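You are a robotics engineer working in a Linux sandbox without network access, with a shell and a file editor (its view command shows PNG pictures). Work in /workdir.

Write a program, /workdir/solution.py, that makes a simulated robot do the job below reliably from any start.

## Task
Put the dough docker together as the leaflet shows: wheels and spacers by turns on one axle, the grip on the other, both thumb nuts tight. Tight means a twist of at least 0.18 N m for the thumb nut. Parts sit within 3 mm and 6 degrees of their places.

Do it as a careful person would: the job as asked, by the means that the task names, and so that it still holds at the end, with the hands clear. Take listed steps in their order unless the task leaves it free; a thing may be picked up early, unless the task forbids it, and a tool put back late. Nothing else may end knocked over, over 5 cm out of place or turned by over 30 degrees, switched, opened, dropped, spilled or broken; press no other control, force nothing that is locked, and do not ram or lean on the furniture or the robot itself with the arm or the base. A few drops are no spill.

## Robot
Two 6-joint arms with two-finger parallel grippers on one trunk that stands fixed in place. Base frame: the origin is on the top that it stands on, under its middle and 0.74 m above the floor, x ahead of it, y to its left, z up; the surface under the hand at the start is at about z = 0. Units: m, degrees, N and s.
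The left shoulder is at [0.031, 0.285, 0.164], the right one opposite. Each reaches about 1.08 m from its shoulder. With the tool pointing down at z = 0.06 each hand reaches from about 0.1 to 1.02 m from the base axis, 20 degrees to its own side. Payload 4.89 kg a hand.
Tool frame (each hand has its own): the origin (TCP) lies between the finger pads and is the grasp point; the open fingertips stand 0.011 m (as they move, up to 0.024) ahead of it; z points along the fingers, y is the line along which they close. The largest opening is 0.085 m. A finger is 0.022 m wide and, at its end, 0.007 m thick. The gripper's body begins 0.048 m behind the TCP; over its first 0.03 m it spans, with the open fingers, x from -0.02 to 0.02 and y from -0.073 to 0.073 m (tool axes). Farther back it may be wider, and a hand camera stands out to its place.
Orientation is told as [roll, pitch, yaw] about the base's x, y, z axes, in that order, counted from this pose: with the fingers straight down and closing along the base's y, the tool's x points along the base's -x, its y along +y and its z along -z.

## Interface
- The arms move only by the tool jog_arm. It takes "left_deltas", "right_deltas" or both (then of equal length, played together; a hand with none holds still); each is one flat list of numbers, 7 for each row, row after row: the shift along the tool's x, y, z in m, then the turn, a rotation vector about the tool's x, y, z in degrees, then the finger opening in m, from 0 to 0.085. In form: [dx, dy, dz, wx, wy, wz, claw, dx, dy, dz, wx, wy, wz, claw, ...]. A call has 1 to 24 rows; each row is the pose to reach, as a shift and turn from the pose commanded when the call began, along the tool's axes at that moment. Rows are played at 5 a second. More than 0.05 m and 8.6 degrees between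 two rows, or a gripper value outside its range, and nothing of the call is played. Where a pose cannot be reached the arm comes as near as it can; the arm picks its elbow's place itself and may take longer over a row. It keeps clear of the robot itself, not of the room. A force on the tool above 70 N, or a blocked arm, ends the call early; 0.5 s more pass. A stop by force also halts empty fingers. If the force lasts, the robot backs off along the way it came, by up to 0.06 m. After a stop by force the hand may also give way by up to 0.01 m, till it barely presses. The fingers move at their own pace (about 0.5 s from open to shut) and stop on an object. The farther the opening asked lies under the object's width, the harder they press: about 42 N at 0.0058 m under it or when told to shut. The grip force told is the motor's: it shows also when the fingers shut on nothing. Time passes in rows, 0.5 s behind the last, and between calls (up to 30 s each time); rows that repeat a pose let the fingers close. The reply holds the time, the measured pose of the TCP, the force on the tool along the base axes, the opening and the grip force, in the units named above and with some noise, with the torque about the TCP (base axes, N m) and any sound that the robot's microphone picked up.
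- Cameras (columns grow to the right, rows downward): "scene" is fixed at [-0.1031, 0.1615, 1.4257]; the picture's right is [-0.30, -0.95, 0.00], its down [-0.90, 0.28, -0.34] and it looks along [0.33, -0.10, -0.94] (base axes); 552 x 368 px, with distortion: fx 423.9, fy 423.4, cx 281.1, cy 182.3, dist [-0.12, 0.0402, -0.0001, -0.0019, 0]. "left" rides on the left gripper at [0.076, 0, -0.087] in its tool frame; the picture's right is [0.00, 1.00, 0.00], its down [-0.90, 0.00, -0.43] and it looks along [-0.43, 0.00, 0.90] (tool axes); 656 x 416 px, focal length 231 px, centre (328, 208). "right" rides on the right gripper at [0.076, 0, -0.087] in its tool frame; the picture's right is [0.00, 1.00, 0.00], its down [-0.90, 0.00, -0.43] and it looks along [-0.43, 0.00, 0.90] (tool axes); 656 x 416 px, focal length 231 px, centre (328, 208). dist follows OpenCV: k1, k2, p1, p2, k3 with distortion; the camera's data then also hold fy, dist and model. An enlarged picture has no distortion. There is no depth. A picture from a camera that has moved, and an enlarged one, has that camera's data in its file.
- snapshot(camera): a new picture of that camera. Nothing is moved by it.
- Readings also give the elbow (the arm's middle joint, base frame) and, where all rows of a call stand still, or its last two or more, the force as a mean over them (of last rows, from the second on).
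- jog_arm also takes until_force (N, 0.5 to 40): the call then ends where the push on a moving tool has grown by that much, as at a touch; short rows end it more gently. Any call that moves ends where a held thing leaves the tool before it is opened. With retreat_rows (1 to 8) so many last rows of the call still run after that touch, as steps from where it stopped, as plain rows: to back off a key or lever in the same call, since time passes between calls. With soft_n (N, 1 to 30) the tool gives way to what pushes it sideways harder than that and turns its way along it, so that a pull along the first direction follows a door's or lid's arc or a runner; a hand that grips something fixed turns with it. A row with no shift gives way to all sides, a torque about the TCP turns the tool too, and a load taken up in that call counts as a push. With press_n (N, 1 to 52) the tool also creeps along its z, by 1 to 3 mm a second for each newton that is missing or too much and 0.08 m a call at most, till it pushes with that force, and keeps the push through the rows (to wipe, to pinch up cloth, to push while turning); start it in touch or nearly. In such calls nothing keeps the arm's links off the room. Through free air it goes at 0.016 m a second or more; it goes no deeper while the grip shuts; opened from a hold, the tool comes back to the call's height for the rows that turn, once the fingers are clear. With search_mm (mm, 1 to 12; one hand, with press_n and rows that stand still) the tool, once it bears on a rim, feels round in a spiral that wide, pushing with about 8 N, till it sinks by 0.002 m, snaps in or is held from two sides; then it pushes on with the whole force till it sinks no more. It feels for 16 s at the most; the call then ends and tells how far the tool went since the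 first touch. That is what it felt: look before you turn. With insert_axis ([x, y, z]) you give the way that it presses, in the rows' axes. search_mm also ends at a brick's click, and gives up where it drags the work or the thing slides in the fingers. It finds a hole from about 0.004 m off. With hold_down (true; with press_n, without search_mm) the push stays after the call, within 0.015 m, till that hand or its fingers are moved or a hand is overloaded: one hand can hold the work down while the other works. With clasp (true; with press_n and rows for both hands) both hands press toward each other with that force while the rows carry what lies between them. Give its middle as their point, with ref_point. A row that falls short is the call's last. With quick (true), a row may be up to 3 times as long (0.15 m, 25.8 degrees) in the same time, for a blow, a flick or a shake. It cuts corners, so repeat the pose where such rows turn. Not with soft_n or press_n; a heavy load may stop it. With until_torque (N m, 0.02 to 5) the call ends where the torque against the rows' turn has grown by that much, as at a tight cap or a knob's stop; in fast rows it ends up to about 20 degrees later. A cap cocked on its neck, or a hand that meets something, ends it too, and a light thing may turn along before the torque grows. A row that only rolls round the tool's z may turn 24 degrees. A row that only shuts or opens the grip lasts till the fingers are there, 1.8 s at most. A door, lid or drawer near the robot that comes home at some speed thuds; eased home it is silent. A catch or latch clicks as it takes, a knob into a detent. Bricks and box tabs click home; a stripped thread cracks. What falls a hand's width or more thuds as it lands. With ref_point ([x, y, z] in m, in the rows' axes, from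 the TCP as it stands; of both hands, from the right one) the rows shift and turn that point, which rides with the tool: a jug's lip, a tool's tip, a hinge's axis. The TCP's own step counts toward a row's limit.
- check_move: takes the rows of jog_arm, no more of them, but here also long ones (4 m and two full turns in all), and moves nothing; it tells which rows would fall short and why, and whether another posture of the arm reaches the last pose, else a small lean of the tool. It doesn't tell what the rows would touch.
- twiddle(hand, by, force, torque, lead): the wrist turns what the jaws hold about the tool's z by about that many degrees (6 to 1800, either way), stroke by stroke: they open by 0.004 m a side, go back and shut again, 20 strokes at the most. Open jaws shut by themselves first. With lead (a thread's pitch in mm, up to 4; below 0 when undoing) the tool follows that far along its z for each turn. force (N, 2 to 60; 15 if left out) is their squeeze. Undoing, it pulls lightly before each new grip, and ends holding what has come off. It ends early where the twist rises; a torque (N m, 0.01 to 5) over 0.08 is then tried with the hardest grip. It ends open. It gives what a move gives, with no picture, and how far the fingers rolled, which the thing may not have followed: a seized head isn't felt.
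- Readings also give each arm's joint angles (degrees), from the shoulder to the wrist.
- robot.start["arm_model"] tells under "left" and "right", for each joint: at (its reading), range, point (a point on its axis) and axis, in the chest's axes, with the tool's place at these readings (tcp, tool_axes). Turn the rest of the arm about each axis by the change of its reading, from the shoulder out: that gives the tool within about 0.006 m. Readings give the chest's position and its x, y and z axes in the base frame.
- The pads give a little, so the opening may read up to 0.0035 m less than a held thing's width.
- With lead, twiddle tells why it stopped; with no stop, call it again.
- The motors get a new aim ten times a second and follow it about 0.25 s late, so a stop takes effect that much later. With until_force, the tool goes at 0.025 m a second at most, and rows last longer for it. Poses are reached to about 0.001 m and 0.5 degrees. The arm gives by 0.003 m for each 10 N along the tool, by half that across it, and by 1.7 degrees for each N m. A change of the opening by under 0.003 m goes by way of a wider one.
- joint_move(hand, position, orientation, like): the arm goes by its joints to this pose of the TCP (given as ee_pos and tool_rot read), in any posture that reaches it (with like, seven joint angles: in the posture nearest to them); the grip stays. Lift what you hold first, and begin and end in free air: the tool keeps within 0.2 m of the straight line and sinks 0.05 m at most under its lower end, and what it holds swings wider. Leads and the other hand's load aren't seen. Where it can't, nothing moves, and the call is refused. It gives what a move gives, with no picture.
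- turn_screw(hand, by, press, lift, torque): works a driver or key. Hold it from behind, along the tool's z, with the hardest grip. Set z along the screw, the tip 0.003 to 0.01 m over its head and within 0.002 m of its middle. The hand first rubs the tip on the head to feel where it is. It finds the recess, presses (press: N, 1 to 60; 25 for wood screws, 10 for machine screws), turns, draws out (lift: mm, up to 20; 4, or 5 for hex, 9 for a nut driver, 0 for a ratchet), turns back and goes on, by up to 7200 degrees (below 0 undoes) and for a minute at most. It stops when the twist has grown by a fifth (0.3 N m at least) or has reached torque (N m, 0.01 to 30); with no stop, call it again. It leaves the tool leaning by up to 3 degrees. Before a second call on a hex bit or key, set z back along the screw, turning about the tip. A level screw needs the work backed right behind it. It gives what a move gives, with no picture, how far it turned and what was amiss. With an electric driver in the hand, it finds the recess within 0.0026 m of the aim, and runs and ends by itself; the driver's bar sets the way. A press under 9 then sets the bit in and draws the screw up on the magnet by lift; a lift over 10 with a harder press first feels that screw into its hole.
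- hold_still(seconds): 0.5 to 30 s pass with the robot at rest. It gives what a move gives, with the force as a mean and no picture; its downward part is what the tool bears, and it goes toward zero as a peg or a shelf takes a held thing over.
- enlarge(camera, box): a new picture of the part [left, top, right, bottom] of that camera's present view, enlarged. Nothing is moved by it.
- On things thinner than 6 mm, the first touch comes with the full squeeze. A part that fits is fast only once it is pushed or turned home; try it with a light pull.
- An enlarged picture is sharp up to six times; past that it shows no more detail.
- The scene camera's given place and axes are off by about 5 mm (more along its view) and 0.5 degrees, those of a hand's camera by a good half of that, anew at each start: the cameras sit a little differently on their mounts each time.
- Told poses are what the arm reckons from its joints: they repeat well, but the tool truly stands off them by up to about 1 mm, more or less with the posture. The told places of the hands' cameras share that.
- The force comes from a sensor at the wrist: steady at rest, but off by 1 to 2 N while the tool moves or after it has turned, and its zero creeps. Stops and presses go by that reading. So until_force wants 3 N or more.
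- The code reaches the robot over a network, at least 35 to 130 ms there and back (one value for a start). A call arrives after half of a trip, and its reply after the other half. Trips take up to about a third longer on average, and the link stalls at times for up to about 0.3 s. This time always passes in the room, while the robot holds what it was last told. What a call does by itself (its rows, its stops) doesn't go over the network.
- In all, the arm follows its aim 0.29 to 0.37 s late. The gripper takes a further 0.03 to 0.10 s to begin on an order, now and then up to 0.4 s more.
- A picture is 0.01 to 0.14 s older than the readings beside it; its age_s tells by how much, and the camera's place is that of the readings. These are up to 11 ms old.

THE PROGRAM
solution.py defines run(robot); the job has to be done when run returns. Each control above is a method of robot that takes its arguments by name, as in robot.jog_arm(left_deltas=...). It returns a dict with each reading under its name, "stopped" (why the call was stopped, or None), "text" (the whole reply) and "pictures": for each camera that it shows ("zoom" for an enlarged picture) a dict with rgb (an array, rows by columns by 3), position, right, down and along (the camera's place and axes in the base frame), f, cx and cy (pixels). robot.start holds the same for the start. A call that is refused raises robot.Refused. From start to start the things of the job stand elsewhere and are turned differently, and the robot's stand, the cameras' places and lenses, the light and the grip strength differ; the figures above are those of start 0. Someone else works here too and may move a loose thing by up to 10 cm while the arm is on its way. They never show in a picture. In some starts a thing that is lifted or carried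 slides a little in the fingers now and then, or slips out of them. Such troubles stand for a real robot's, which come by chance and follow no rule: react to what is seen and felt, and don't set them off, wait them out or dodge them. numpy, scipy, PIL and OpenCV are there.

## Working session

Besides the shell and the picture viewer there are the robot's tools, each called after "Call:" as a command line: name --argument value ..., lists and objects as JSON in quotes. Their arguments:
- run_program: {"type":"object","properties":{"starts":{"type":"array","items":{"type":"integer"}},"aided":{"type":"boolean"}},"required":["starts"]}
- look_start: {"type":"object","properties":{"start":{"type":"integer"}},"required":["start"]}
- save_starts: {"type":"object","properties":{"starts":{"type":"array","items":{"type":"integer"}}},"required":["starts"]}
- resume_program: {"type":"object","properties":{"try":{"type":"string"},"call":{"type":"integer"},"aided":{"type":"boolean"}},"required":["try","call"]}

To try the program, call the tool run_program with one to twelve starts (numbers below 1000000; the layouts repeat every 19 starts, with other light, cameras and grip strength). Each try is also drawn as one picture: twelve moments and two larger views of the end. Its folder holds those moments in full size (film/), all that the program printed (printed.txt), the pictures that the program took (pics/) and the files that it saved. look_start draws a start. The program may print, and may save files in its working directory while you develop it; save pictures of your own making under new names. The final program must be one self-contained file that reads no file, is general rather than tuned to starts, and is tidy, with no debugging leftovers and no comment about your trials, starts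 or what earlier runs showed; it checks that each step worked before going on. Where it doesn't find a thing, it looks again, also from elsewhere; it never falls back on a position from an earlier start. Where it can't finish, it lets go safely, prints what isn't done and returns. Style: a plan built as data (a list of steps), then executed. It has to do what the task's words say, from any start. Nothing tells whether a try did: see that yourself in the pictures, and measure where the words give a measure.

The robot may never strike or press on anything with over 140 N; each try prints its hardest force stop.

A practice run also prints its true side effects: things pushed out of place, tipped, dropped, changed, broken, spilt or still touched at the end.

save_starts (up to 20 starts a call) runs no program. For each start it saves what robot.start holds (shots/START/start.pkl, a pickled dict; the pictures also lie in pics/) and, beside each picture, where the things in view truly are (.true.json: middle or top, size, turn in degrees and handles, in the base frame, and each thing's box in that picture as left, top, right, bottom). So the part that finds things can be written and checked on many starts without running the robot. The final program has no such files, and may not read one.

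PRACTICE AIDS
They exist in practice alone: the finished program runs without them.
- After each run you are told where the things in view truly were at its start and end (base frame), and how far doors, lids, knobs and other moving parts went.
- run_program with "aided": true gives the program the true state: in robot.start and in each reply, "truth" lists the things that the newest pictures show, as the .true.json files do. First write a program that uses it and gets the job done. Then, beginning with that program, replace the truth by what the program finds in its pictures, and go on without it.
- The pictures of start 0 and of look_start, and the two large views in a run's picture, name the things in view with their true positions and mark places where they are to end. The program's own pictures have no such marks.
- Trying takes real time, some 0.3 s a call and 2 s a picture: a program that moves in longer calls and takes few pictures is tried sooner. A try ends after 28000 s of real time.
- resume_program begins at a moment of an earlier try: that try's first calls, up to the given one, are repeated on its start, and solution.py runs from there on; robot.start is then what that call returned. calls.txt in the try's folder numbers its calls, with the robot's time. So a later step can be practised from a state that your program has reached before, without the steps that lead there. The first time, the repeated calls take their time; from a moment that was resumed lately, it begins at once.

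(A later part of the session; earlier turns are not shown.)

```bash
cd /workdir && cat src/c_shapes.py src/d_view.py src/e_calibrate.py
```

```text
# ---------------------------------------------------------------- the things and their edges

def rim(corners, z, facing=1, hole=False, count=48):
    """Samples of a closed, level edge: place, tangent and the normals of the two faces that meet there."""
    corners = np.vstack([corners, corners[:1]])
    run = np.r_[0, np.cumsum(np.linalg.norm(np.diff(corners, axis=0), axis=1))]
    stations = (np.arange(count) + 0.5) / count * run[-1]
    places = np.column_stack([np.interp(stations, run, corners[:, 0]), np.interp(stations, run, corners[:, 1]), np.full(count, z)])
    tangents = np.column_stack([unit(np.diff(corners, axis=0))[np.searchsorted(run, stations) - 1], np.zeros(count)])
    face = np.tile(facing * UP, (count, 1))
    return np.stack([places, tangents, face, face if hole else np.cross(tangents, UP)], axis=1)


def arc(radius, x=0.0, y=0.0, start=0, end=360, sides=72):
    return np.array([radius * heading(a)[:2] + [x, y] for a in np.linspace(start, end, sides + 1)[:sides + (end - start < 360)]])


def straight(start, end, count):
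    """Samples of a straight edge that faces the hand's camera."""
    return np.array([[place, unit(np.subtract(end, start)), -UP, -UP] for place in np.linspace(start, end, count)])


def both_ends(corners, z, **options):
    return [rim(corners, facing * z, facing, **options) for facing in (1, -1)]


def tube(start, end, radius, end_radius=None, count=6):
    """Samples of a round bar or cone: place on its axis, direction, radius and taper."""
    start, end = np.array(start, float), np.array(end, float)
    growth = 0.0 if end_radius is None else end_radius - radius
    share = (np.arange(count)[:, None] + 0.5) / count
    return np.column_stack([start + share * (end - start), np.tile(unit(end - start), (count, 1)), radius + share * growth,
                            np.full(count, growth / np.linalg.norm(end - start))])


@dataclass(eq=False)
class Shape:
    name: str
    size: float  # radius of a ball round it
    height: float
    rims: list
    tubes: list
    solids: list
    fringe: list = field(default_factory=list)  # solids that are in the way of others, but hide none of its own edges
    width: float = 0.0  # between the fingers
    period: float = 0.0  # the turn about its axis after which it looks the same; 0 if it is round
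    stands: bool = False  # flat on the table, with its origin there


@dataclass(eq=False)
class Thing:
    shape: Shape
    pose: Pose

    @property
    def axis(self):
        return self.pose.R[:, 2]

    def solids(self):
        return [replace(solid, pose=self.pose @ solid.pose) for solid in self.shape.solids + self.shape.fringe]

    def edges(self, eye):
        """Places and tangents of the edges that show from a point."""
        eye = self.pose.into(eye)
        rims = np.vstack(self.shape.rims)
        rims = rims[np.einsum("nij,nj->ni", rims[:, 2:], unit(eye - rims[:, 0])).max(axis=1) > 0.08]
        places, tangents = [rims[:, 0]], [rims[:, 1]]
        if self.shape.tubes:
            tubes = np.vstack(self.shape.tubes)
            tubes = tubes[np.linalg.norm(np.cross(unit(eye - tubes[:, :3]), tubes[:, 3:6]), axis=1) > 0.25]
            centre, along, radius, taper = np.split(tubes, [3, 6, 7], axis=1)
            across = np.cross(along, eye - centre)
            sine = radius / np.linalg.norm(across, axis=1, keepdims=True)
            for side in (-1, 1):
                normal = sine * np.cross(unit(across), along) + side * np.sqrt(np.abs(1 - sine ** 2)) * unit(across)
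                places.append(centre + radius * normal)
                tangents.append(along + taper * normal)
        places, tangents = np.vstack(places), np.vstack(tangents)
        shown = ~hidden(places, eye, self.shape.solids)
        return self.pose.out(places[shown]), tangents[shown] @ self.pose.R.T


def hidden(points, eye, solids):
    """Which of the points lie behind one of the solids."""
    behind = np.zeros(len(points), bool)
    if len(points):
        points = points + 0.002 * unit(eye - points)
        middle = points.mean(axis=0)
        spread, sight = np.linalg.norm(points - middle, axis=1).max(), eye - middle
        for solid in solids:
            centre, radius = solid.ball
            nearest = middle + np.clip((centre - middle) @ sight / (sight @ sight), 0, 1) * sight - centre
            if nearest @ nearest < (radius + spread) ** 2:
                behind |= solid.hides(points, eye)
    return behind


def bore(half):
    """The rims of the chamfered hole in a part that slides on an axle."""
    return both_ends(arc(6.85 * MM), half, hole=True, count=16) + both_ends(arc(5.3 * MM), half - 1.5 * MM, hole=True, count=24)


def side_outline(half):
    """The outline of the frame's base and of the side plate: square at the wheels, round at the grip."""
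    corners = [arc(half - 10 * MM, -58 * MM, y * MM, start, start + 90, 6) for y, start in ((10, 90), (-10, 180))]
    return np.vstack([arc(half, AXLE_X, 0, -90, 90, 12), *corners])


AXLE_X, BASE_TOP, SHOULDER, STUD_TOP, BOARD_TOP = 48 * MM, 5 * MM, 109 * MM, 125 * MM, 12 * MM
AXLES = {"wheel axle": np.array([-AXLE_X, 0, 0]), "grip axle": np.array([AXLE_X, 0, 0])}
BOARD_OUTLINE = np.vstack([arc(15 * MM, x * 85 * MM, y * 110 * MM, 90 * k, 90 * k + 90, 6)
                           for k, (x, y) in enumerate([(1, 1), (-1, 1), (-1, -1), (1, -1)])])
SPIKES = [heading(30 * k) for k in range(12)]

WHEEL = Shape(
    "wheel", 30 * MM, 16 * MM, width=57 * MM, period=30,
    rims=both_ends(arc(18.95 * MM), 7.4 * MM) + bore(8 * MM) + [np.array([[29.6 * MM * way, np.cross(UP, way), UP, -UP] for way in SPIKES])],
    tubes=[tube(20 * MM * way, 28 * MM * way, 3.3 * MM, 1.95 * MM, 3) for way in SPIKES],
    solids=[Cylinder(ORIGIN, 19 * MM, -8 * MM, 8 * MM)], fringe=[Cylinder(ORIGIN, 29.5 * MM, -2.5 * MM, 2.5 * MM)])
SPACER = Shape(
    "spacer", 13 * MM, 13 * MM, width=21.4 * MM,
    rims=both_ends(arc(10.8 * MM), 6.3 * MM) + bore(6.5 * MM), tubes=[tube(-6 * MM * UP, 6 * MM * UP, 10.9 * MM)],
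    solids=[Cylinder(ORIGIN, 11 * MM, -6.5 * MM, 6.5 * MM)])
GRIP = Shape(
    "grip", 54 * MM, 103 * MM, width=29 * MM,
    rims=both_ends(arc(14.85 * MM), 51.25 * MM, count=36) + bore(51.5 * MM), tubes=[tube(-50 * MM * UP, 50 * MM * UP, 14.95 * MM, count=24)],
    solids=[Cylinder(ORIGIN, 15 * MM, -51.5 * MM, 51.5 * MM)])
NUT = Shape(
    "nut", 16 * MM, 16 * MM, width=26.4 * MM, period=30,
    rims=[rim(arc(13.25 * MM, sides=12), 7.8 * MM), rim(arc(13.45 * MM, sides=12), -1.3 * MM, -1),
          rim(arc(7.6 * MM), -8 * MM, -1, count=24), *both_ends(arc(3.25 * MM), 8 * MM, hole=True, count=20)],
    tubes=[tube(-0.5 * MM * UP, 7 * MM * UP, 13.3 * MM, count=4)],
    solids=[Cylinder(ORIGIN, 13.6 * MM, -1.5 * MM, 8 * MM), Cylinder(ORIGIN, 7.7 * MM, -8 * MM, 0)])
PLATE = Shape(
    "side plate", 70 * MM, 5 * MM, width=40 * MM, period=360,
    rims=[rim(side_outline(20.1 * MM), 2.4 * MM, count=120)]
    + [rim(arc(3.2 * MM, x), 2.3 * MM, hole=True, count=16) for x in (-AXLE_X, AXLE_X)],
    tubes=[], solids=[Box(ORIGIN, (-68 * MM, -20 * MM, -2.5 * MM), (68 * MM, 20 * MM, 2.5 * MM))])
FRAME = Shape(
    "frame", 70 * MM, STUD_TOP, period=360, stands=True,
    rims=[rim(side_outline(19.7 * MM), 4.8 * MM, count=120)]
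    + [rim(arc(radius, foot[0]), z, count=count) for foot in AXLES.values()
       for radius, z, count in ((5 * MM, SHOULDER - MM, 20), (2 * MM, STUD_TOP, 12))],
    tubes=[tube(foot + low * UP, foot + high * UP, radius, count=count) for foot in AXLES.values()
           for low, high, radius, count in ((BASE_TOP, SHOULDER - MM, 5 * MM, 12), (SHOULDER, STUD_TOP - MM, 3 * MM, 4))],
    solids=[Box(ORIGIN, (-68 * MM, -20 * MM, 0), (68 * MM, 20 * MM, BASE_TOP))]
    + [Cylinder(upright(foot), radius, 0, top) for foot in AXLES.values() for radius, top in ((5 * MM, SHOULDER), (3 * MM, STUD_TOP))])
BOARD = Shape(
    "board", 160 * MM, BOARD_TOP, period=180, stands=True, rims=[rim(BOARD_OUTLINE, BOARD_TOP, count=160)], tubes=[],
    solids=[Box(ORIGIN, (-100 * MM, -125 * MM, 0), (100 * MM, 125 * MM, BOARD_TOP))])
PEG_BOARD = replace(  # the board that has a peg, and two rails for the side plate
    BOARD, period=360, fringe=[Cylinder(upright([55 * MM, 0, 0]), 5.5 * MM, 0, 37 * MM)]
    + [Box(upright([x * MM, 85 * MM, 0]), (-5 * MM, -27 * MM, 0), (5 * MM, 27 * MM, 24 * MM)) for x in (-35, 5)])
OPEN_FINGERS = Shape(
    "fingers", 60 * MM, 0, period=360, tubes=[], solids=[],
    rims=[straight(np.multiply(start, [MM, side * MM, MM]), np.multiply(end, [MM, side * MM, MM]), count) for side in (-1, 1)
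          for start, end, count in (((5, 42.6, 10.44), (-6, 42.6, 10.44), 12), ((-10.7, 42.6, 5), (-10.7, 42.6, -25), 16),
                                    ((9.7, 44, 9.0), (9.7, 49, 9.0), 12))])


# ---------------------------------------------------------------- pictures, and fitting a thing's edges to them

def lookup(image, pixels):
    """The image's values at an array of pixel places."""
    rows = pixels.reshape(len(pixels), -1, 2).astype(np.float32)
    values = cv2.remap(image, rows, None, cv2.INTER_LINEAR, borderMode=cv2.BORDER_CONSTANT)
    return values.reshape(pixels.shape[:-1] + image.shape[2:])


def slopes(shades, blur=1.0):
    """The slope of each colour channel along the columns and along the rows."""
    smooth = cv2.GaussianBlur(shades, (0, 0), blur)
    return [cv2.Sobel(smooth, cv2.CV_32F, *order, scale=1 / 8) for order in ((1, 0), (0, 1))]


def edge_field(du, dv, floor):
    """Per pixel, the doubled angle of the edge's normal as a vector, near 1 long on a clear edge."""
    uu, vv, uv = (du * du).sum(-1), (dv * dv).sum(-1), (du * dv).sum(-1)
    return np.stack([uu - vv, 2 * uv], axis=-1) / (uu + vv + floor ** 2)[..., None]


def doubled(normals):
    return np.stack([normals[:, 0] ** 2 - normals[:, 1] ** 2, 2 * normals[:, 0] * normals[:, 1]], axis=-1)


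class View:
    """A picture from a hand's camera."""

    def __init__(self, picture, tool, mount, opening):
        self.rgb, self.focus = picture["rgb"], picture["f"]
        self.centre = np.array([picture["cx"], picture["cy"]]) - 0.5
        self.tool, self.mount, self.opening, self.screens = tool, mount, opening, finger_boxes(tool, opening)
        self.shades = np.log(self.rgb.astype(np.float32) + 20)
        self.shades -= 0.6 * self.shades.mean(axis=2, keepdims=True)  # colour tells more than brightness
        self.du, self.dv = slopes(self.shades)
        self.floor = 2.5 * float(np.median(np.sqrt((self.du ** 2 + self.dv ** 2).sum(-1)))) + 0.001
        self.field = edge_field(self.du, self.dv, self.floor)

    @property
    def camera(self):
        return self.tool @ self.mount

    def at_hand(self):
        """The same picture, told in the tool's axes."""
        view = copy.copy(self)
        view.tool, view.screens = ORIGIN, finger_boxes(ORIGIN, self.opening)
        return view

    def project(self, points):
        local = self.camera.into(points)
        return self.centre + self.focus * local[..., :2] / np.maximum(local[..., 2:], 1e-3)

    def rays(self, pixels):
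        return unit(np.column_stack([(pixels - self.centre) / self.focus, np.ones(len(pixels))]) @ self.camera.R.T)

    def grain(self, point):
        """The size of a pixel at a point."""
        return max(self.camera.into(point)[2], 0.02) / self.focus

    def sees(self, points, solids=()):
        pixels = self.project(points)
        seen = np.all((pixels > 2) & (pixels < np.array(self.rgb.shape[1::-1]) - 3), axis=-1)
        seen[seen] = ~hidden(points[seen], self.camera.p, [*self.screens, *solids])
        return seen

    def outline(self, thing, solids=()):
        """Places, pixels and pixel normals of a thing's edges, as far as they are in sight."""
        places, tangents = thing.edges(self.camera.p)
        seen = self.sees(places, solids)
        pixels = self.project(places[seen])
        along = unit(self.project(places[seen] + 1e-4 * tangents[seen]) - pixels)
        return places[seen], pixels, along[:, ::-1] * [1, -1]

    def nearest_edges(self, pixels, normals, reach):
        """How far along each normal the likeliest edge lies, in pixels, and how clear it is."""
        steps = np.linspace(-reach, reach, 2 * int(np.ceil(reach)) + 3)
        probes = pixels[:, None] + steps[:, None] * normals[:, None]
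        du, dv = lookup(self.du, probes), lookup(self.dv, probes)
        nu, nv = normals.T[:, :, None, None]
        across, along = np.linalg.norm(du * nu + dv * nv, axis=-1), np.linalg.norm(du * nv - dv * nu, axis=-1)
        before, middle, after = across[:, :-2], across[:, 1:-1], across[:, 2:]
        clear = np.maximum(across - 1.5 * along, 0)[:, 1:-1] * ((middle >= before) & (middle > after))
        offsets = steps[1:-1] + (steps[1] - steps[0]) * (before - after) / np.minimum(2 * (before + after - 2 * middle), -1e-9)
        best = (np.arange(len(pixels)), np.argmax(np.sqrt(clear) * np.exp(-(steps[1:-1] / reach) ** 2), axis=1))
        return np.clip(offsets[best], -reach, reach), clear[best] ** 2 / (clear[best] ** 2 + self.floor ** 2)


def nudged(pose, change):
    """A pose after a shift and a turn about its own origin (radians), both in the base's axes."""
    return Pose(pose.p + change[:3], Rot.from_rotvec(change[3:]).as_matrix() @ pose.R)


def refine(thing, views, solids, leeway, reaches=(2, 1.5, 1, 0.7, 0.5, 0.5)):
    """Draw a thing onto the edges near it. leeway: how far it may shift (m) and turn (degrees) along x, y and z."""
    stiffness = np.diag(1 / np.r_[leeway[:3], np.radians(leeway[3:])] ** 2)
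    if not thing.shape.period:  # pictures tell nothing of a round thing's turn about its axis
        stiffness[3:, 3:] += 1e7 * np.outer(thing.axis, thing.axis)
    change = np.zeros(6)
    for reach in reaches:
        now = Thing(thing.shape, nudged(thing.pose, change))
        normal, pull = stiffness.copy(), -stiffness @ change
        for view in views:
            places, pixels, normals = view.outline(now, solids)
            if len(places) < 8:
                continue
            grain, camera = view.grain(now.pose.p), view.camera
            span = max(reach * MM / grain, 1.5 + reach / 2)
            offsets, clear = view.nearest_edges(pixels, normals, span)
            local = camera.into(places)
            slope = np.column_stack([normals, -(normals * local[:, :2]).sum(1) / local[:, 2]])
            slope = (slope * view.focus / local[:, 2:]) @ camera.R.T
            rows = np.hstack([slope, np.cross(places - now.pose.p, slope)])
            weights = 0.2 * clear / (1 + (offsets / (0.5 * span)) ** 2) / (0.3 ** 2 + (0.15 * MM / grain) ** 2)
            normal += rows.T @ (rows * weights[:, None])
            pull += rows.T @ (offsets * weights)
        change = change + np.linalg.solve(normal, pull)
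    return Thing(thing.shape, nudged(thing.pose, change))


def match(thing, views, solids):
    """The share of a thing's edges that the pictures bear out."""
    found = []
    for view in views:
        _, pixels, normals = view.outline(thing, solids)
        if len(pixels):
            allowed = max(0.4 * MM / view.grain(thing.pose.p), 0.8)
            offsets, clear = view.nearest_edges(pixels, normals, 1.5 * allowed + 0.5)
            found.extend(clear * (np.abs(offsets) < allowed))
    return sum(found) / max(len(found), 30)


def shortlist(guesses, shifts, views, solids, blur, keep):
    """The few best of the guessed poses, which share one place, each at the best of the given shifts."""
    place = guesses[0].pose.p
    scores, counts = np.zeros((len(guesses), len(shifts))), np.zeros(len(guesses))
    for view in views:
        spread = max(blur / view.grain(place), 0.6)
        field = cv2.GaussianBlur(view.field, (0, 0), spread)
        moves = np.clip((view.project(place + shifts) - view.project(place)) / (2 * spread), -40, 40)
        low, high = np.floor(moves.min(axis=0)), np.ceil(moves.max(axis=0))
        offsets = 2 * spread * np.stack(np.meshgrid(*map(np.arange, low, high + 1)), axis=-1)
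        for k, guess in enumerate(guesses):
            _, pixels, normals = view.outline(guess, solids)
            thin = slice(None, None, len(pixels) // 80 + 1)
            if len(pixels):
                found = lookup(field, pixels[thin] + offsets[:, :, None])
                scores[k] += lookup(np.tensordot(found, doubled(normals[thin]).astype(np.float32)), moves - low)
                counts[k] += len(pixels[thin])
    order = np.argsort(-scores.max(axis=1) / np.maximum(counts, 20))[:keep]
    return [Thing(guesses[k].shape, guesses[k].pose.shifted(shifts[scores[k].argmax()])) for k in order]


def grid(step, *spans):
    """All shifts up to the spans along x, y and z."""
    return np.stack(np.meshgrid(*[step * np.arange(-round(span / step), round(span / step) + 1) for span in spans]), axis=-1).reshape(-1, 3)


# ---------------------------------------------------------------- where a camera truly sits on its hand

def crossing(first, first_pixels, second, second_pixels):
    """By how much matching rays of two views miss each other (in pixels), and where they pass."""
    a, b, between = first.rays(first_pixels), second.rays(second_pixels), second.camera.p - first.camera.p
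    across = np.cross(a, b)
    sine = np.maximum(np.linalg.norm(across, axis=1), 1e-6)
    distance = (np.cross(between, b) * across).sum(1) / sine ** 2
    miss = across @ between / sine * first.focus / np.maximum(distance, 1e-3)
    return np.where(sine > 0.08, miss, 1e3), first.camera.p + distance[:, None] * a


def matched_features(views):
    sift = cv2.SIFT_create(contrastThreshold=0.012, enable_precise_upscale=True)
    features, pairs = [], []
    for view in views:
        keys, marks = sift.detectAndCompute(cv2.cvtColor(view.rgb, cv2.COLOR_RGB2GRAY), None)
        pixels = np.array([key.pt for key in keys])
        free = view.sees(view.camera.p + 0.3 * view.rays(pixels))
        features.append((view, pixels[free], marks[free]))
    for (first, a, a_marks), (second, b, b_marks) in itertools.combinations(features, 2):
        kept = [m for m, n in cv2.BFMatcher().knnMatch(a_marks, b_marks, k=2) if m.distance < 0.75 * n.distance]
        a, b = a[[m.queryIdx for m in kept]], b[[m.trainIdx for m in kept]]
        miss, points = crossing(first, a, second, b)
        sound = (np.abs(miss) < 6) & (points[:, 2] > -0.03) & (np.linalg.norm(points - first.camera.p, axis=1) < 0.7)
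        pairs.append((first, a[sound], second, b[sound]))
    return pairs


def calibrate(views):
    """Set the views' mount so that their rays meet and the open fingers lie where they belong.

    Returns the mount, with the points in the room where the rays meet."""
    pairs = matched_features(views)

    def misses(change, mount, freedom):
        for view in views:
            view.mount = nudged(ORIGIN, change * freedom) @ mount
        return np.concatenate([crossing(*pair)[0] for pair in pairs] + [0.3 * change])

    def adjust(mount, shift):
        given = (mount, np.repeat([shift, 0.005], 3))
        misses(least_squares(misses, np.zeros(6), args=given, loss="cauchy", f_scale=0.4).x, *given)

    adjust(CAMERA_MOUNT, 0.003)
    at_hand = [view.at_hand() for view in views]
    for view in at_hand:
        view.screens = []
    fingers = refine(Thing(OPEN_FINGERS, ORIGIN), at_hand, [], (0.005, 0.005, 0.005, 0.01, 0.01, 0.01))
    adjust(fingers.pose.inverse() @ views[0].mount, 0.0)
    return views[0].mount, np.vstack([points[np.abs(miss) < 0.7] for miss, points in (crossing(*pair) for pair in pairs)])
```

```bash
cd /workdir && cat src/f_find.py src/g_arms.py
```

```text
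# ---------------------------------------------------------------- where exactly a thing is

LOOSE = (0.01, 0.01, 0.01, 15, 15, 15)
LEVEL = (0.01, 0.01, 0.01, 0.2, 0.2, 15)
ON_TABLE = (0.01, 0.01, 0.001, 0.15, 0.15, 15)
ON_AXLE = (0.0003, 0.0003, 0.005, 1, 1, 15)
IN_HAND = (0.003, 0.0003, 0.001, 1, 4, 2)


def tilted(tilts, spacing):
    """Rotations that lean z by each of the tilts, to sides about so many degrees apart on the sphere."""
    return [turn(heading(side), tilt) for tilt in tilts
            for side in np.linspace(0, 360, max(1, round(360 * np.sin(np.radians(tilt)) / spacing)), endpoint=False)]


def attitudes(thing, ends):
    """The rotations in which a thing like this may lie; a long, flat one may be turned by any of the ends."""
    shape = thing.shape
    if shape is WHEEL:
        return [R @ turn(UP, spin) for R in tilted((0, 15, 30), 14) for spin in range(0, 30, 6)]
    if shape is SPACER:
        return tilted(range(0, 91, 18), 20)
    if shape is NUT:
        return tilted(range(0, 181, 20), 22) + [turn(UP, spin) for spin in (10, 20)]
    if shape is GRIP:
        lying = [turn(UP, spin) @ thing.pose.R for spin in range(-12, 13, 3)]
        return [np.eye(3)] + [R @ turn(np.cross(UP, R.T @ UP), tilt) for R in lying for tilt in (-7, 0, 7)]
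    return [turn(UP, end + spin) @ thing.pose.R for end in ends for spin in np.arange(-6, 6.1, 1.5)]


def settle(thing, views, solids):
    """Refine a thing's pose; what is all but level is taken to be level."""
    if thing.shape.stands:
        return refine(Thing(thing.shape, upright(at_height(thing.pose.p, 0), bearing(thing.pose.R[:, 0]))), views, solids, ON_TABLE)
    thing = refine(thing, views, solids, LOOSE)
    for end in (UP, -UP):
        if angle(thing.axis, end) < 12:
            level = refine(Thing(thing.shape, Pose(thing.pose.p, swing(thing.axis, end) @ thing.pose.R)), views, solids, LEVEL)
            if match(level, views, solids) > match(thing, views, solids) - 0.07:
                return level
    return thing


def locate(thing, views, solids, span=0.009, ends=(0, 180)):
    """Search the pictures round a thing's supposed place, in all attitudes; returns it and how well it matches."""
    guesses = [thing] + [Thing(thing.shape, Pose(thing.pose.p, R)) for R in attitudes(thing, ends)]
    step = max(span / 6, MM)
    shifts = grid(step, span, span, 0 if thing.shape.stands else span)
    best = [settle(guess, views, solids) for guess in shortlist(guesses, shifts, views, solids, step / 2, 5)]
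    return best_match([settle(thing, views, solids)] + best, views, solids)


def best_match(things, views, solids):
    return max(((thing, match(thing, views, solids)) for thing in things), key=lambda entry: entry[1])


def locate_in_hand(held, view):
    """A held part as it now lies in the tool's axes, and how well that matches; it may have slid or swung between the pads."""
    views = [view.at_hand()]
    expected, score = best_match([refine(held, views, [], IN_HAND)], views, [])
    guesses = [Thing(held.shape, Pose(np.zeros(3), turn([0, 1, 0], tilt)) @ held.pose) for tilt in range(-32, 33, 4)]
    slid = [refine(found, views, [], IN_HAND) for guess in guesses[::2] for found in shortlist([guess], grid(1.5 * MM, 0.012, 0, 0.012), views, [], MM, 1)]
    other, other_score = best_match(slid, views, [])
    return (other, other_score) if other_score > score + 0.08 else (expected, score)


def locate_on_axle(part, views, solids):
    """A part at its place on an axle or anywhere above it, and how well that matches."""
    spins = range(0, 30, 3) if part.shape.period == 30 else (0,)
    guesses = [Thing(part.shape, Pose(part.pose.p, turn(UP, spin) @ part.pose.R)) for spin in spins]
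    rises = np.arange(-2 * MM, STUD_TOP - part.pose.p[2] + part.shape.height / 2, MM)[:, None] * UP
    found = shortlist(guesses, rises, views, solids, MM / 2, 3) + shortlist(guesses, rises[:5], views, solids, MM / 2, 2)
    return best_match([refine(guess, views, solids, ON_AXLE) for guess in found], views, solids)


# ---------------------------------------------------------------- what lies where on the table

CELL = 0.002
CHART = np.stack(np.meshgrid(CELL * np.arange(-10, 310), CELL * np.arange(-290, 310), indexing="ij"), axis=-1)


def chart_at(z):
    return np.dstack([CHART, np.full(CHART.shape[:2], z)])


def clear_pixels(view, solids):
    """Per pixel, whether the table is in sight there."""
    rows, columns = view.rgb.shape[:2]
    pixels = np.stack(np.meshgrid(np.arange(1.5, columns, 4), np.arange(1.5, rows, 4)), axis=-1)
    rays = view.rays(pixels.reshape(-1, 2))
    ground = view.camera.p + rays * (view.camera.p[2] / np.maximum(-rays[:, 2:], 0.3))
    clear = (rays[:, 2] < -0.45) & ~hidden(ground, view.camera.p, [*view.screens, *solids])
    return cv2.resize(cv2.erode(clear.reshape(pixels.shape[:2]).astype(np.float32), np.ones((3, 3))), (columns, rows))


def peaks(score, least, count):
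    """The cells of the highest separate peaks of a map."""
    cells = np.argwhere((score == ndimage.maximum_filter(score, 11)) & (score > least))
    return sorted(map(tuple, cells), key=lambda cell: -score[cell])[:count]


def disc(radius):
    return (np.hypot(*np.ogrid[-25:26, -25:26]) * CELL <= radius).astype(np.float32)


class Chart:
    """The table from above, put together from several views."""

    def __init__(self, views, solids):
        self.views = views
        self.clear = [clear_pixels(view, solids) for view in views]
        self.redness, self.yellowness, self.brightness = np.moveaxis(self.tints(), -1, 0)
        self.spectra = {}

    def layers(self, z):
        """For each view, where a level plane lies in its picture, and how much the view counts there."""
        points = chart_at(z)
        for view, clear in zip(self.views, self.clear):
            pixels, sight = view.project(points), unit(view.camera.p - points)
            yield view, pixels, (lookup(clear, pixels) > 0.99) * sight[..., 2] ** 3

    def tints(self):
        """Redness, yellowness and brightness, each against the bare table's."""
        stack = []
        for view, pixels, weight in self.layers(0.018):
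            red, green, blue = np.moveaxis(np.log(lookup(view.rgb, pixels) + 8.0), -1, 0)
            tint = np.dstack([red - green, green - blue, green]).astype(np.float32)
            seen = tint[weight > 0.25]
            if len(seen) > 2000:
                tint -= np.median(seen[seen[:, 1] >= np.median(seen[:, 1])], axis=0)
                stack.append(np.where(weight[..., None] > 0.25, tint, np.inf))
        stack = np.sort(stack, axis=0)
        count = np.isfinite(stack).sum(axis=0, keepdims=True)
        middle = sum(np.take_along_axis(stack, np.maximum(count - k, 0) // 2 % len(stack), axis=0)[0] for k in (0, 1)) / 2
        return np.where(np.isfinite(middle), middle, 0)

    def spectrum(self, z):
        """The Fourier transform of the edges that the views agree on at a height."""
        if z not in self.spectra:
            total, weights = 0, 0.7
            for view, pixels, weight in self.layers(z):
                dy, dx = slopes(lookup(view.shades, pixels), 0.9)
                weight = weight * cv2.erode((weight > 0).astype(np.uint8), np.ones((5, 5)))
                total, weights = total + edge_field(dx, dy, 2 * view.floor) * weight[..., None], weights + weight
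            self.spectra[z] = fft.fft2((total @ [1, 1j] / weights).astype(np.complex64))
        return self.spectra[z]

    def blobs(self, shape, mask, inner, outer, count):
        """Small things, where a mask fills a disc and leaves a ring round it empty."""
        ring = disc(outer + 0.008) - disc(outer)
        score = cv2.filter2D(mask.astype(np.float32), -1, disc(inner) / disc(inner).sum() - ring / ring.sum())
        return [Thing(shape, upright([*CHART[cell], 0.013])) for cell in peaks(cv2.GaussianBlur(score, (0, 0), 1.5), 0.2, count)]

    def outlines(self, shape, attitudes, heights, rise, count):
        """Things whose outline shows from above, in the given attitudes, with that outline so far over their origin."""
        best, choice = np.zeros(CHART.shape[:2]), np.zeros((*CHART.shape[:2], 2), int)
        for k, R in enumerate(attitudes):
            places, tangents = Thing(shape, Pose(np.zeros(3), R)).edges(100 * UP)
            level = np.abs(places[:, 2] - rise) < 0.003
            stamp = np.zeros(CHART.shape[:2], np.complex64)
            np.add.at(stamp, tuple(np.round(places[level, :2] / CELL).astype(int).T), -doubled(unit(tangents[level, :2])) @ [1, 1j])
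            stamp = np.conj(fft.fft2(stamp)) / level.sum()
            for z in heights:
                score = fft.ifft2(self.spectrum(z) * stamp).real
                choice[score > best], best = (k, heights.index(z)), np.maximum(score, best)
        return [Thing(shape, Pose(np.r_[CHART[cell], heights[choice[cell][1]] - rise], attitudes[choice[cell][0]]))
                for cell in peaks(best, 0.12, count)]

    def candidates(self, shape, count):
        """Where things of a shape may be."""
        spins = [turn(UP, spin) for spin in range(0, 180, 3)]
        plain = (self.redness < -0.08) & (self.yellowness < -0.14)
        if shape is WHEEL:
            return self.blobs(shape, plain & (self.brightness > -0.3), 0.02, 0.033, count)
        if shape is SPACER:
            return self.blobs(shape, (self.redness > 0.33) & (self.yellowness < 0.12), 0.009, 0.018, count)
        if shape is NUT:
            return self.blobs(shape, (self.redness < -0.06) & (self.brightness < -0.25), 0.011, 0.019, count)
        if shape is GRIP:
            return (self.outlines(shape, [np.eye(3)], (0.103, 0.115), shape.height / 2, count)
                    + self.outlines(shape, [R @ turn([0, 1, 0], 90) for R in spins], (0.016, 0.028), 0, count))
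        if shape is PLATE:
            return self.outlines(shape, spins, (0.005, 0.016, 0.028), shape.height / 2, count)
        if shape is BOARD:
            return self.outlines(shape, spins, (BOARD_TOP,), BOARD_TOP, count)
        on_top = self.outlines(PLATE, spins, (SHOULDER + PLATE.height,), PLATE.height / 2, count) if shape is not FRAME else []
        return [Thing(shape, Pose(at_height(found.pose.p, 0), found.pose.R))
                for found in self.outlines(FRAME, spins, (0.005,), BASE_TOP, count) + on_top]

    def best_views(self, thing, solids):
        """The views that show a thing best."""
        def worth(view):
            return len(view.outline(thing, solids)[0]) * unit(view.camera.p - thing.pose.p)[2] / view.grain(thing.pose.p)
        return sorted(self.views, key=worth)[-4:]

    def find(self, shape, count, solids):
        """Up to so many things of a shape, the surest first, that lie clear of the solids and of each other."""
        def free(thing):
            return shape.stands or gap_to_solids(np.r_[thing.pose.p, 0.002][None], solids) > 0

        found = [locate(guess, self.best_views(guess, solids), solids, 0.012) for guess in self.candidates(shape, count + 2) if free(guess)]
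        kept = []
        for thing, score in sorted(found, key=lambda entry: -entry[1]):
            if score > 0.3 and free(thing) and all(np.linalg.norm((thing.pose.p - other.pose.p)[:2]) > 0.9 * shape.size for other, _ in kept):
                kept.append((thing, score))
        return kept[:count]


def backdrop(points):
    """The leaflet and the wall behind it as solids, from the slanted plane on which most of the high points lie."""
    points = points[(points[:, 2] > 0.02) & (points[:, 0] > 0.25)]
    best = points[:0]
    for corners in np.random.default_rng(0).choice(points, (400, 3)) if len(points) else []:
        normal = unit(np.cross(*(corners[1:] - corners[0])))
        near = points[np.abs((points - corners[0]) @ normal) < 0.004]
        if 0.2 < abs(normal[2]) < 0.85 and len(near) > len(best):
            best = near
    if len(best) < 20:
        raise Setback("the leaflet was not seen")
    middle = best.mean(axis=0)
    normal = np.linalg.svd(best - middle, full_matrices=False)[2][2]
    normal *= np.sign(normal[2])
    sideways = unit(np.cross(normal, UP))
    upward = np.cross(sideways, normal)
    face = Pose(middle - middle[2] / upward[2] * upward, np.column_stack([upward, sideways, normal]))
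    low, high = np.percentile(face.into(best), [1, 99], axis=0) + [[-0.03], [0.03]]
    length = max(high[0], 0.33)
    return [Box(face, (0, low[1], -0.15), (length, high[1], 0)),
            Box(upright(at_height(face.out([length, 0, 0]), 0), bearing(upward)), (0.04, -2, 0), (1, 2, 2))]


# ---------------------------------------------------------------- moving the arms

WIDE, SHUT = 0.085, 0.0
ROWS_PER_CALL = 22  # they turn the tool by less than half a turn


def along_line(start, end, step=0.04):
    distance, degrees = start.gap(end)
    count = int(max(1, np.ceil(distance / step), np.ceil(degrees / 8)))
    return [start.toward(end, k / count) for k in range(1, count + 1)]


def along_joints(hand, start, end, count=1):
    """At least count poses, each a row's length from the last, on which the joints turn evenly."""
    first, last = joints_for(hand, start, 10), joints_for(hand, end)
    while first is not None and last is not None:
        poses = [forward(hand, q) for q in np.linspace(first, last, count + 1)]
        longest = np.max([np.divide(a.gap(b), (0.042, 8.0)) for a, b in zip(poses, poses[1:])])
        if longest <= 1:
            return poses[1:]
        count = int(np.ceil(count * longest))
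    return None


class Arms:
    """The two arms with their cameras, told by poses in the base frame."""

    def __init__(self, robot):
        self.robot = robot
        self.readings = robot.hold_still(seconds=0.5)
        self.claw = {hand: WIDE for hand in HANDS}
        self.mount = {hand: CAMERA_MOUNT for hand in HANDS}
        self.offsets = {hand: [] for hand in HANDS}

    def read(self, hand, name):
        return np.array(self.readings[f"{hand}_{name}"], float)

    def pose(self, hand):
        return Pose(self.read(hand, "ee_pos"), Rot.from_euler("xyz", self.read(hand, "tool_rot"), degrees=True).as_matrix() @ DOWN)

    def joints(self, hand):
        return np.delete(self.read(hand, "joint angles"), 2)

    def opening(self, hand):
        return float(self.read(hand, "opening"))

    def twist(self, hand):
        """The torque on the tool about the upright."""
        return self.read(hand, "ft_torque")[2]

    def rows(self, hand, start, poses):
        steps = [start.inverse() @ pose for pose in poses]
        return [float(x) for step in steps for x in (*step.p, *Rot.from_matrix(step.R).as_rotvec(degrees=True), self.claw[hand])]

    def play(self, paths, **options):
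        """Move one hand or both through equally many poses; returns why they were stopped, if they were."""
        for k in range(0, len(next(iter(paths.values()))), ROWS_PER_CALL):
            deltas = {f"{hand}_deltas": self.rows(hand, path[k - 1] if k else self.pose(hand), path[k:k + ROWS_PER_CALL])
                      for hand, path in paths.items()}
            self.readings = self.robot.jog_arm(**deltas, **options)
            if self.readings["stopped"]:
                return self.readings["stopped"]
        return None

    def follow(self, hand, path):
        """Move through free air, and come to rest."""
        stop = self.play({hand: path + path[-1:]})
        if stop:
            raise Setback(f"the {hand} hand was stopped: {stop}")

    def line(self, hand, goal, step=0.04):
        self.follow(hand, along_line(self.pose(hand), goal, step))

    def feel(self, hand, goal, force, step=0.005):
        """Move slowly toward a pose; returns whether a touch ended the move."""
        return bool(self.play({hand: along_line(self.pose(hand), goal, step) + [goal]}, until_force=force))

    def roll(self, hand, degrees, wait=0, sink=0.0, **options):
        """Turn the tool about its own axis, after some rows in which it may sink; returns why it was stopped, if it was."""
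        angles = [0] * wait + list(np.linspace(0, degrees, int(np.ceil(abs(degrees) / 24)) + 1)[1:])
        rows = [float(x) for a in angles for x in (0, 0, sink, 0, 0, a, self.claw[hand])]
        self.readings = self.robot.jog_arm(**{f"{hand}_deltas": rows}, **options)
        return self.readings["stopped"]

    def search(self, hand):
        """Press down lightly and feel round in a small spiral till the tool sinks."""
        down = [float(x) for x in -UP @ self.pose(hand).R]
        self.play({hand: [self.pose(hand)] * 2}, press_n=6, search_mm=2, insert_axis=down)

    def set_claw(self, hand, opening):
        self.claw[hand] = opening
        self.play({hand: [self.pose(hand)]})

    def reaches(self, hand, poses):
        """Whether the robot, too, finds that the hand gets to these poses one after the other."""
        reply = self.robot.check_move(**{f"{hand}_deltas": self.rows(hand, self.pose(hand), poses)})
        return not reply.get(f"{hand} hand would fall short")

    def view(self, hand, points=None):
        """A picture from the hand's camera, enlarged so far that it still holds the points."""
        if points is None:
            picture = self.robot.snapshot(camera=hand)["pictures"][hand]
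        else:
            whole = self.robot.start["pictures"][hand]
            size, local = np.array(whole["rgb"].shape[1::-1]), (self.pose(hand) @ self.mount[hand]).into(points)
            pixels = np.clip(size / 2 + whole["f"] * local[:, :2] / np.maximum(local[:, 2:], 0.01), 0, size)
            half = size / 2 * np.clip((np.ptp(pixels, axis=0) / size).max(), 0.2, 1)
            centre = np.clip((pixels.min(axis=0) + pixels.max(axis=0)) / 2, half, size - half)
            box = [int(round(x)) for x in (*(centre - half), *(centre + half))]
            picture = self.robot.enlarge(camera=hand, box=box)["pictures"]["zoom"]
        axes = Rot.from_matrix(np.column_stack([picture["right"], picture["down"], picture["along"]])).as_matrix()
        tool = Pose(np.array(picture["position"]), axes) @ CAMERA_MOUNT.inverse()
        self.offsets[hand].append(self.pose(hand).p - tool.p)  # the camera's told place is off by a fixed shift
        return View(picture, tool.shifted(np.median(self.offsets[hand], axis=0)), self.mount[hand], self.opening(hand))
```

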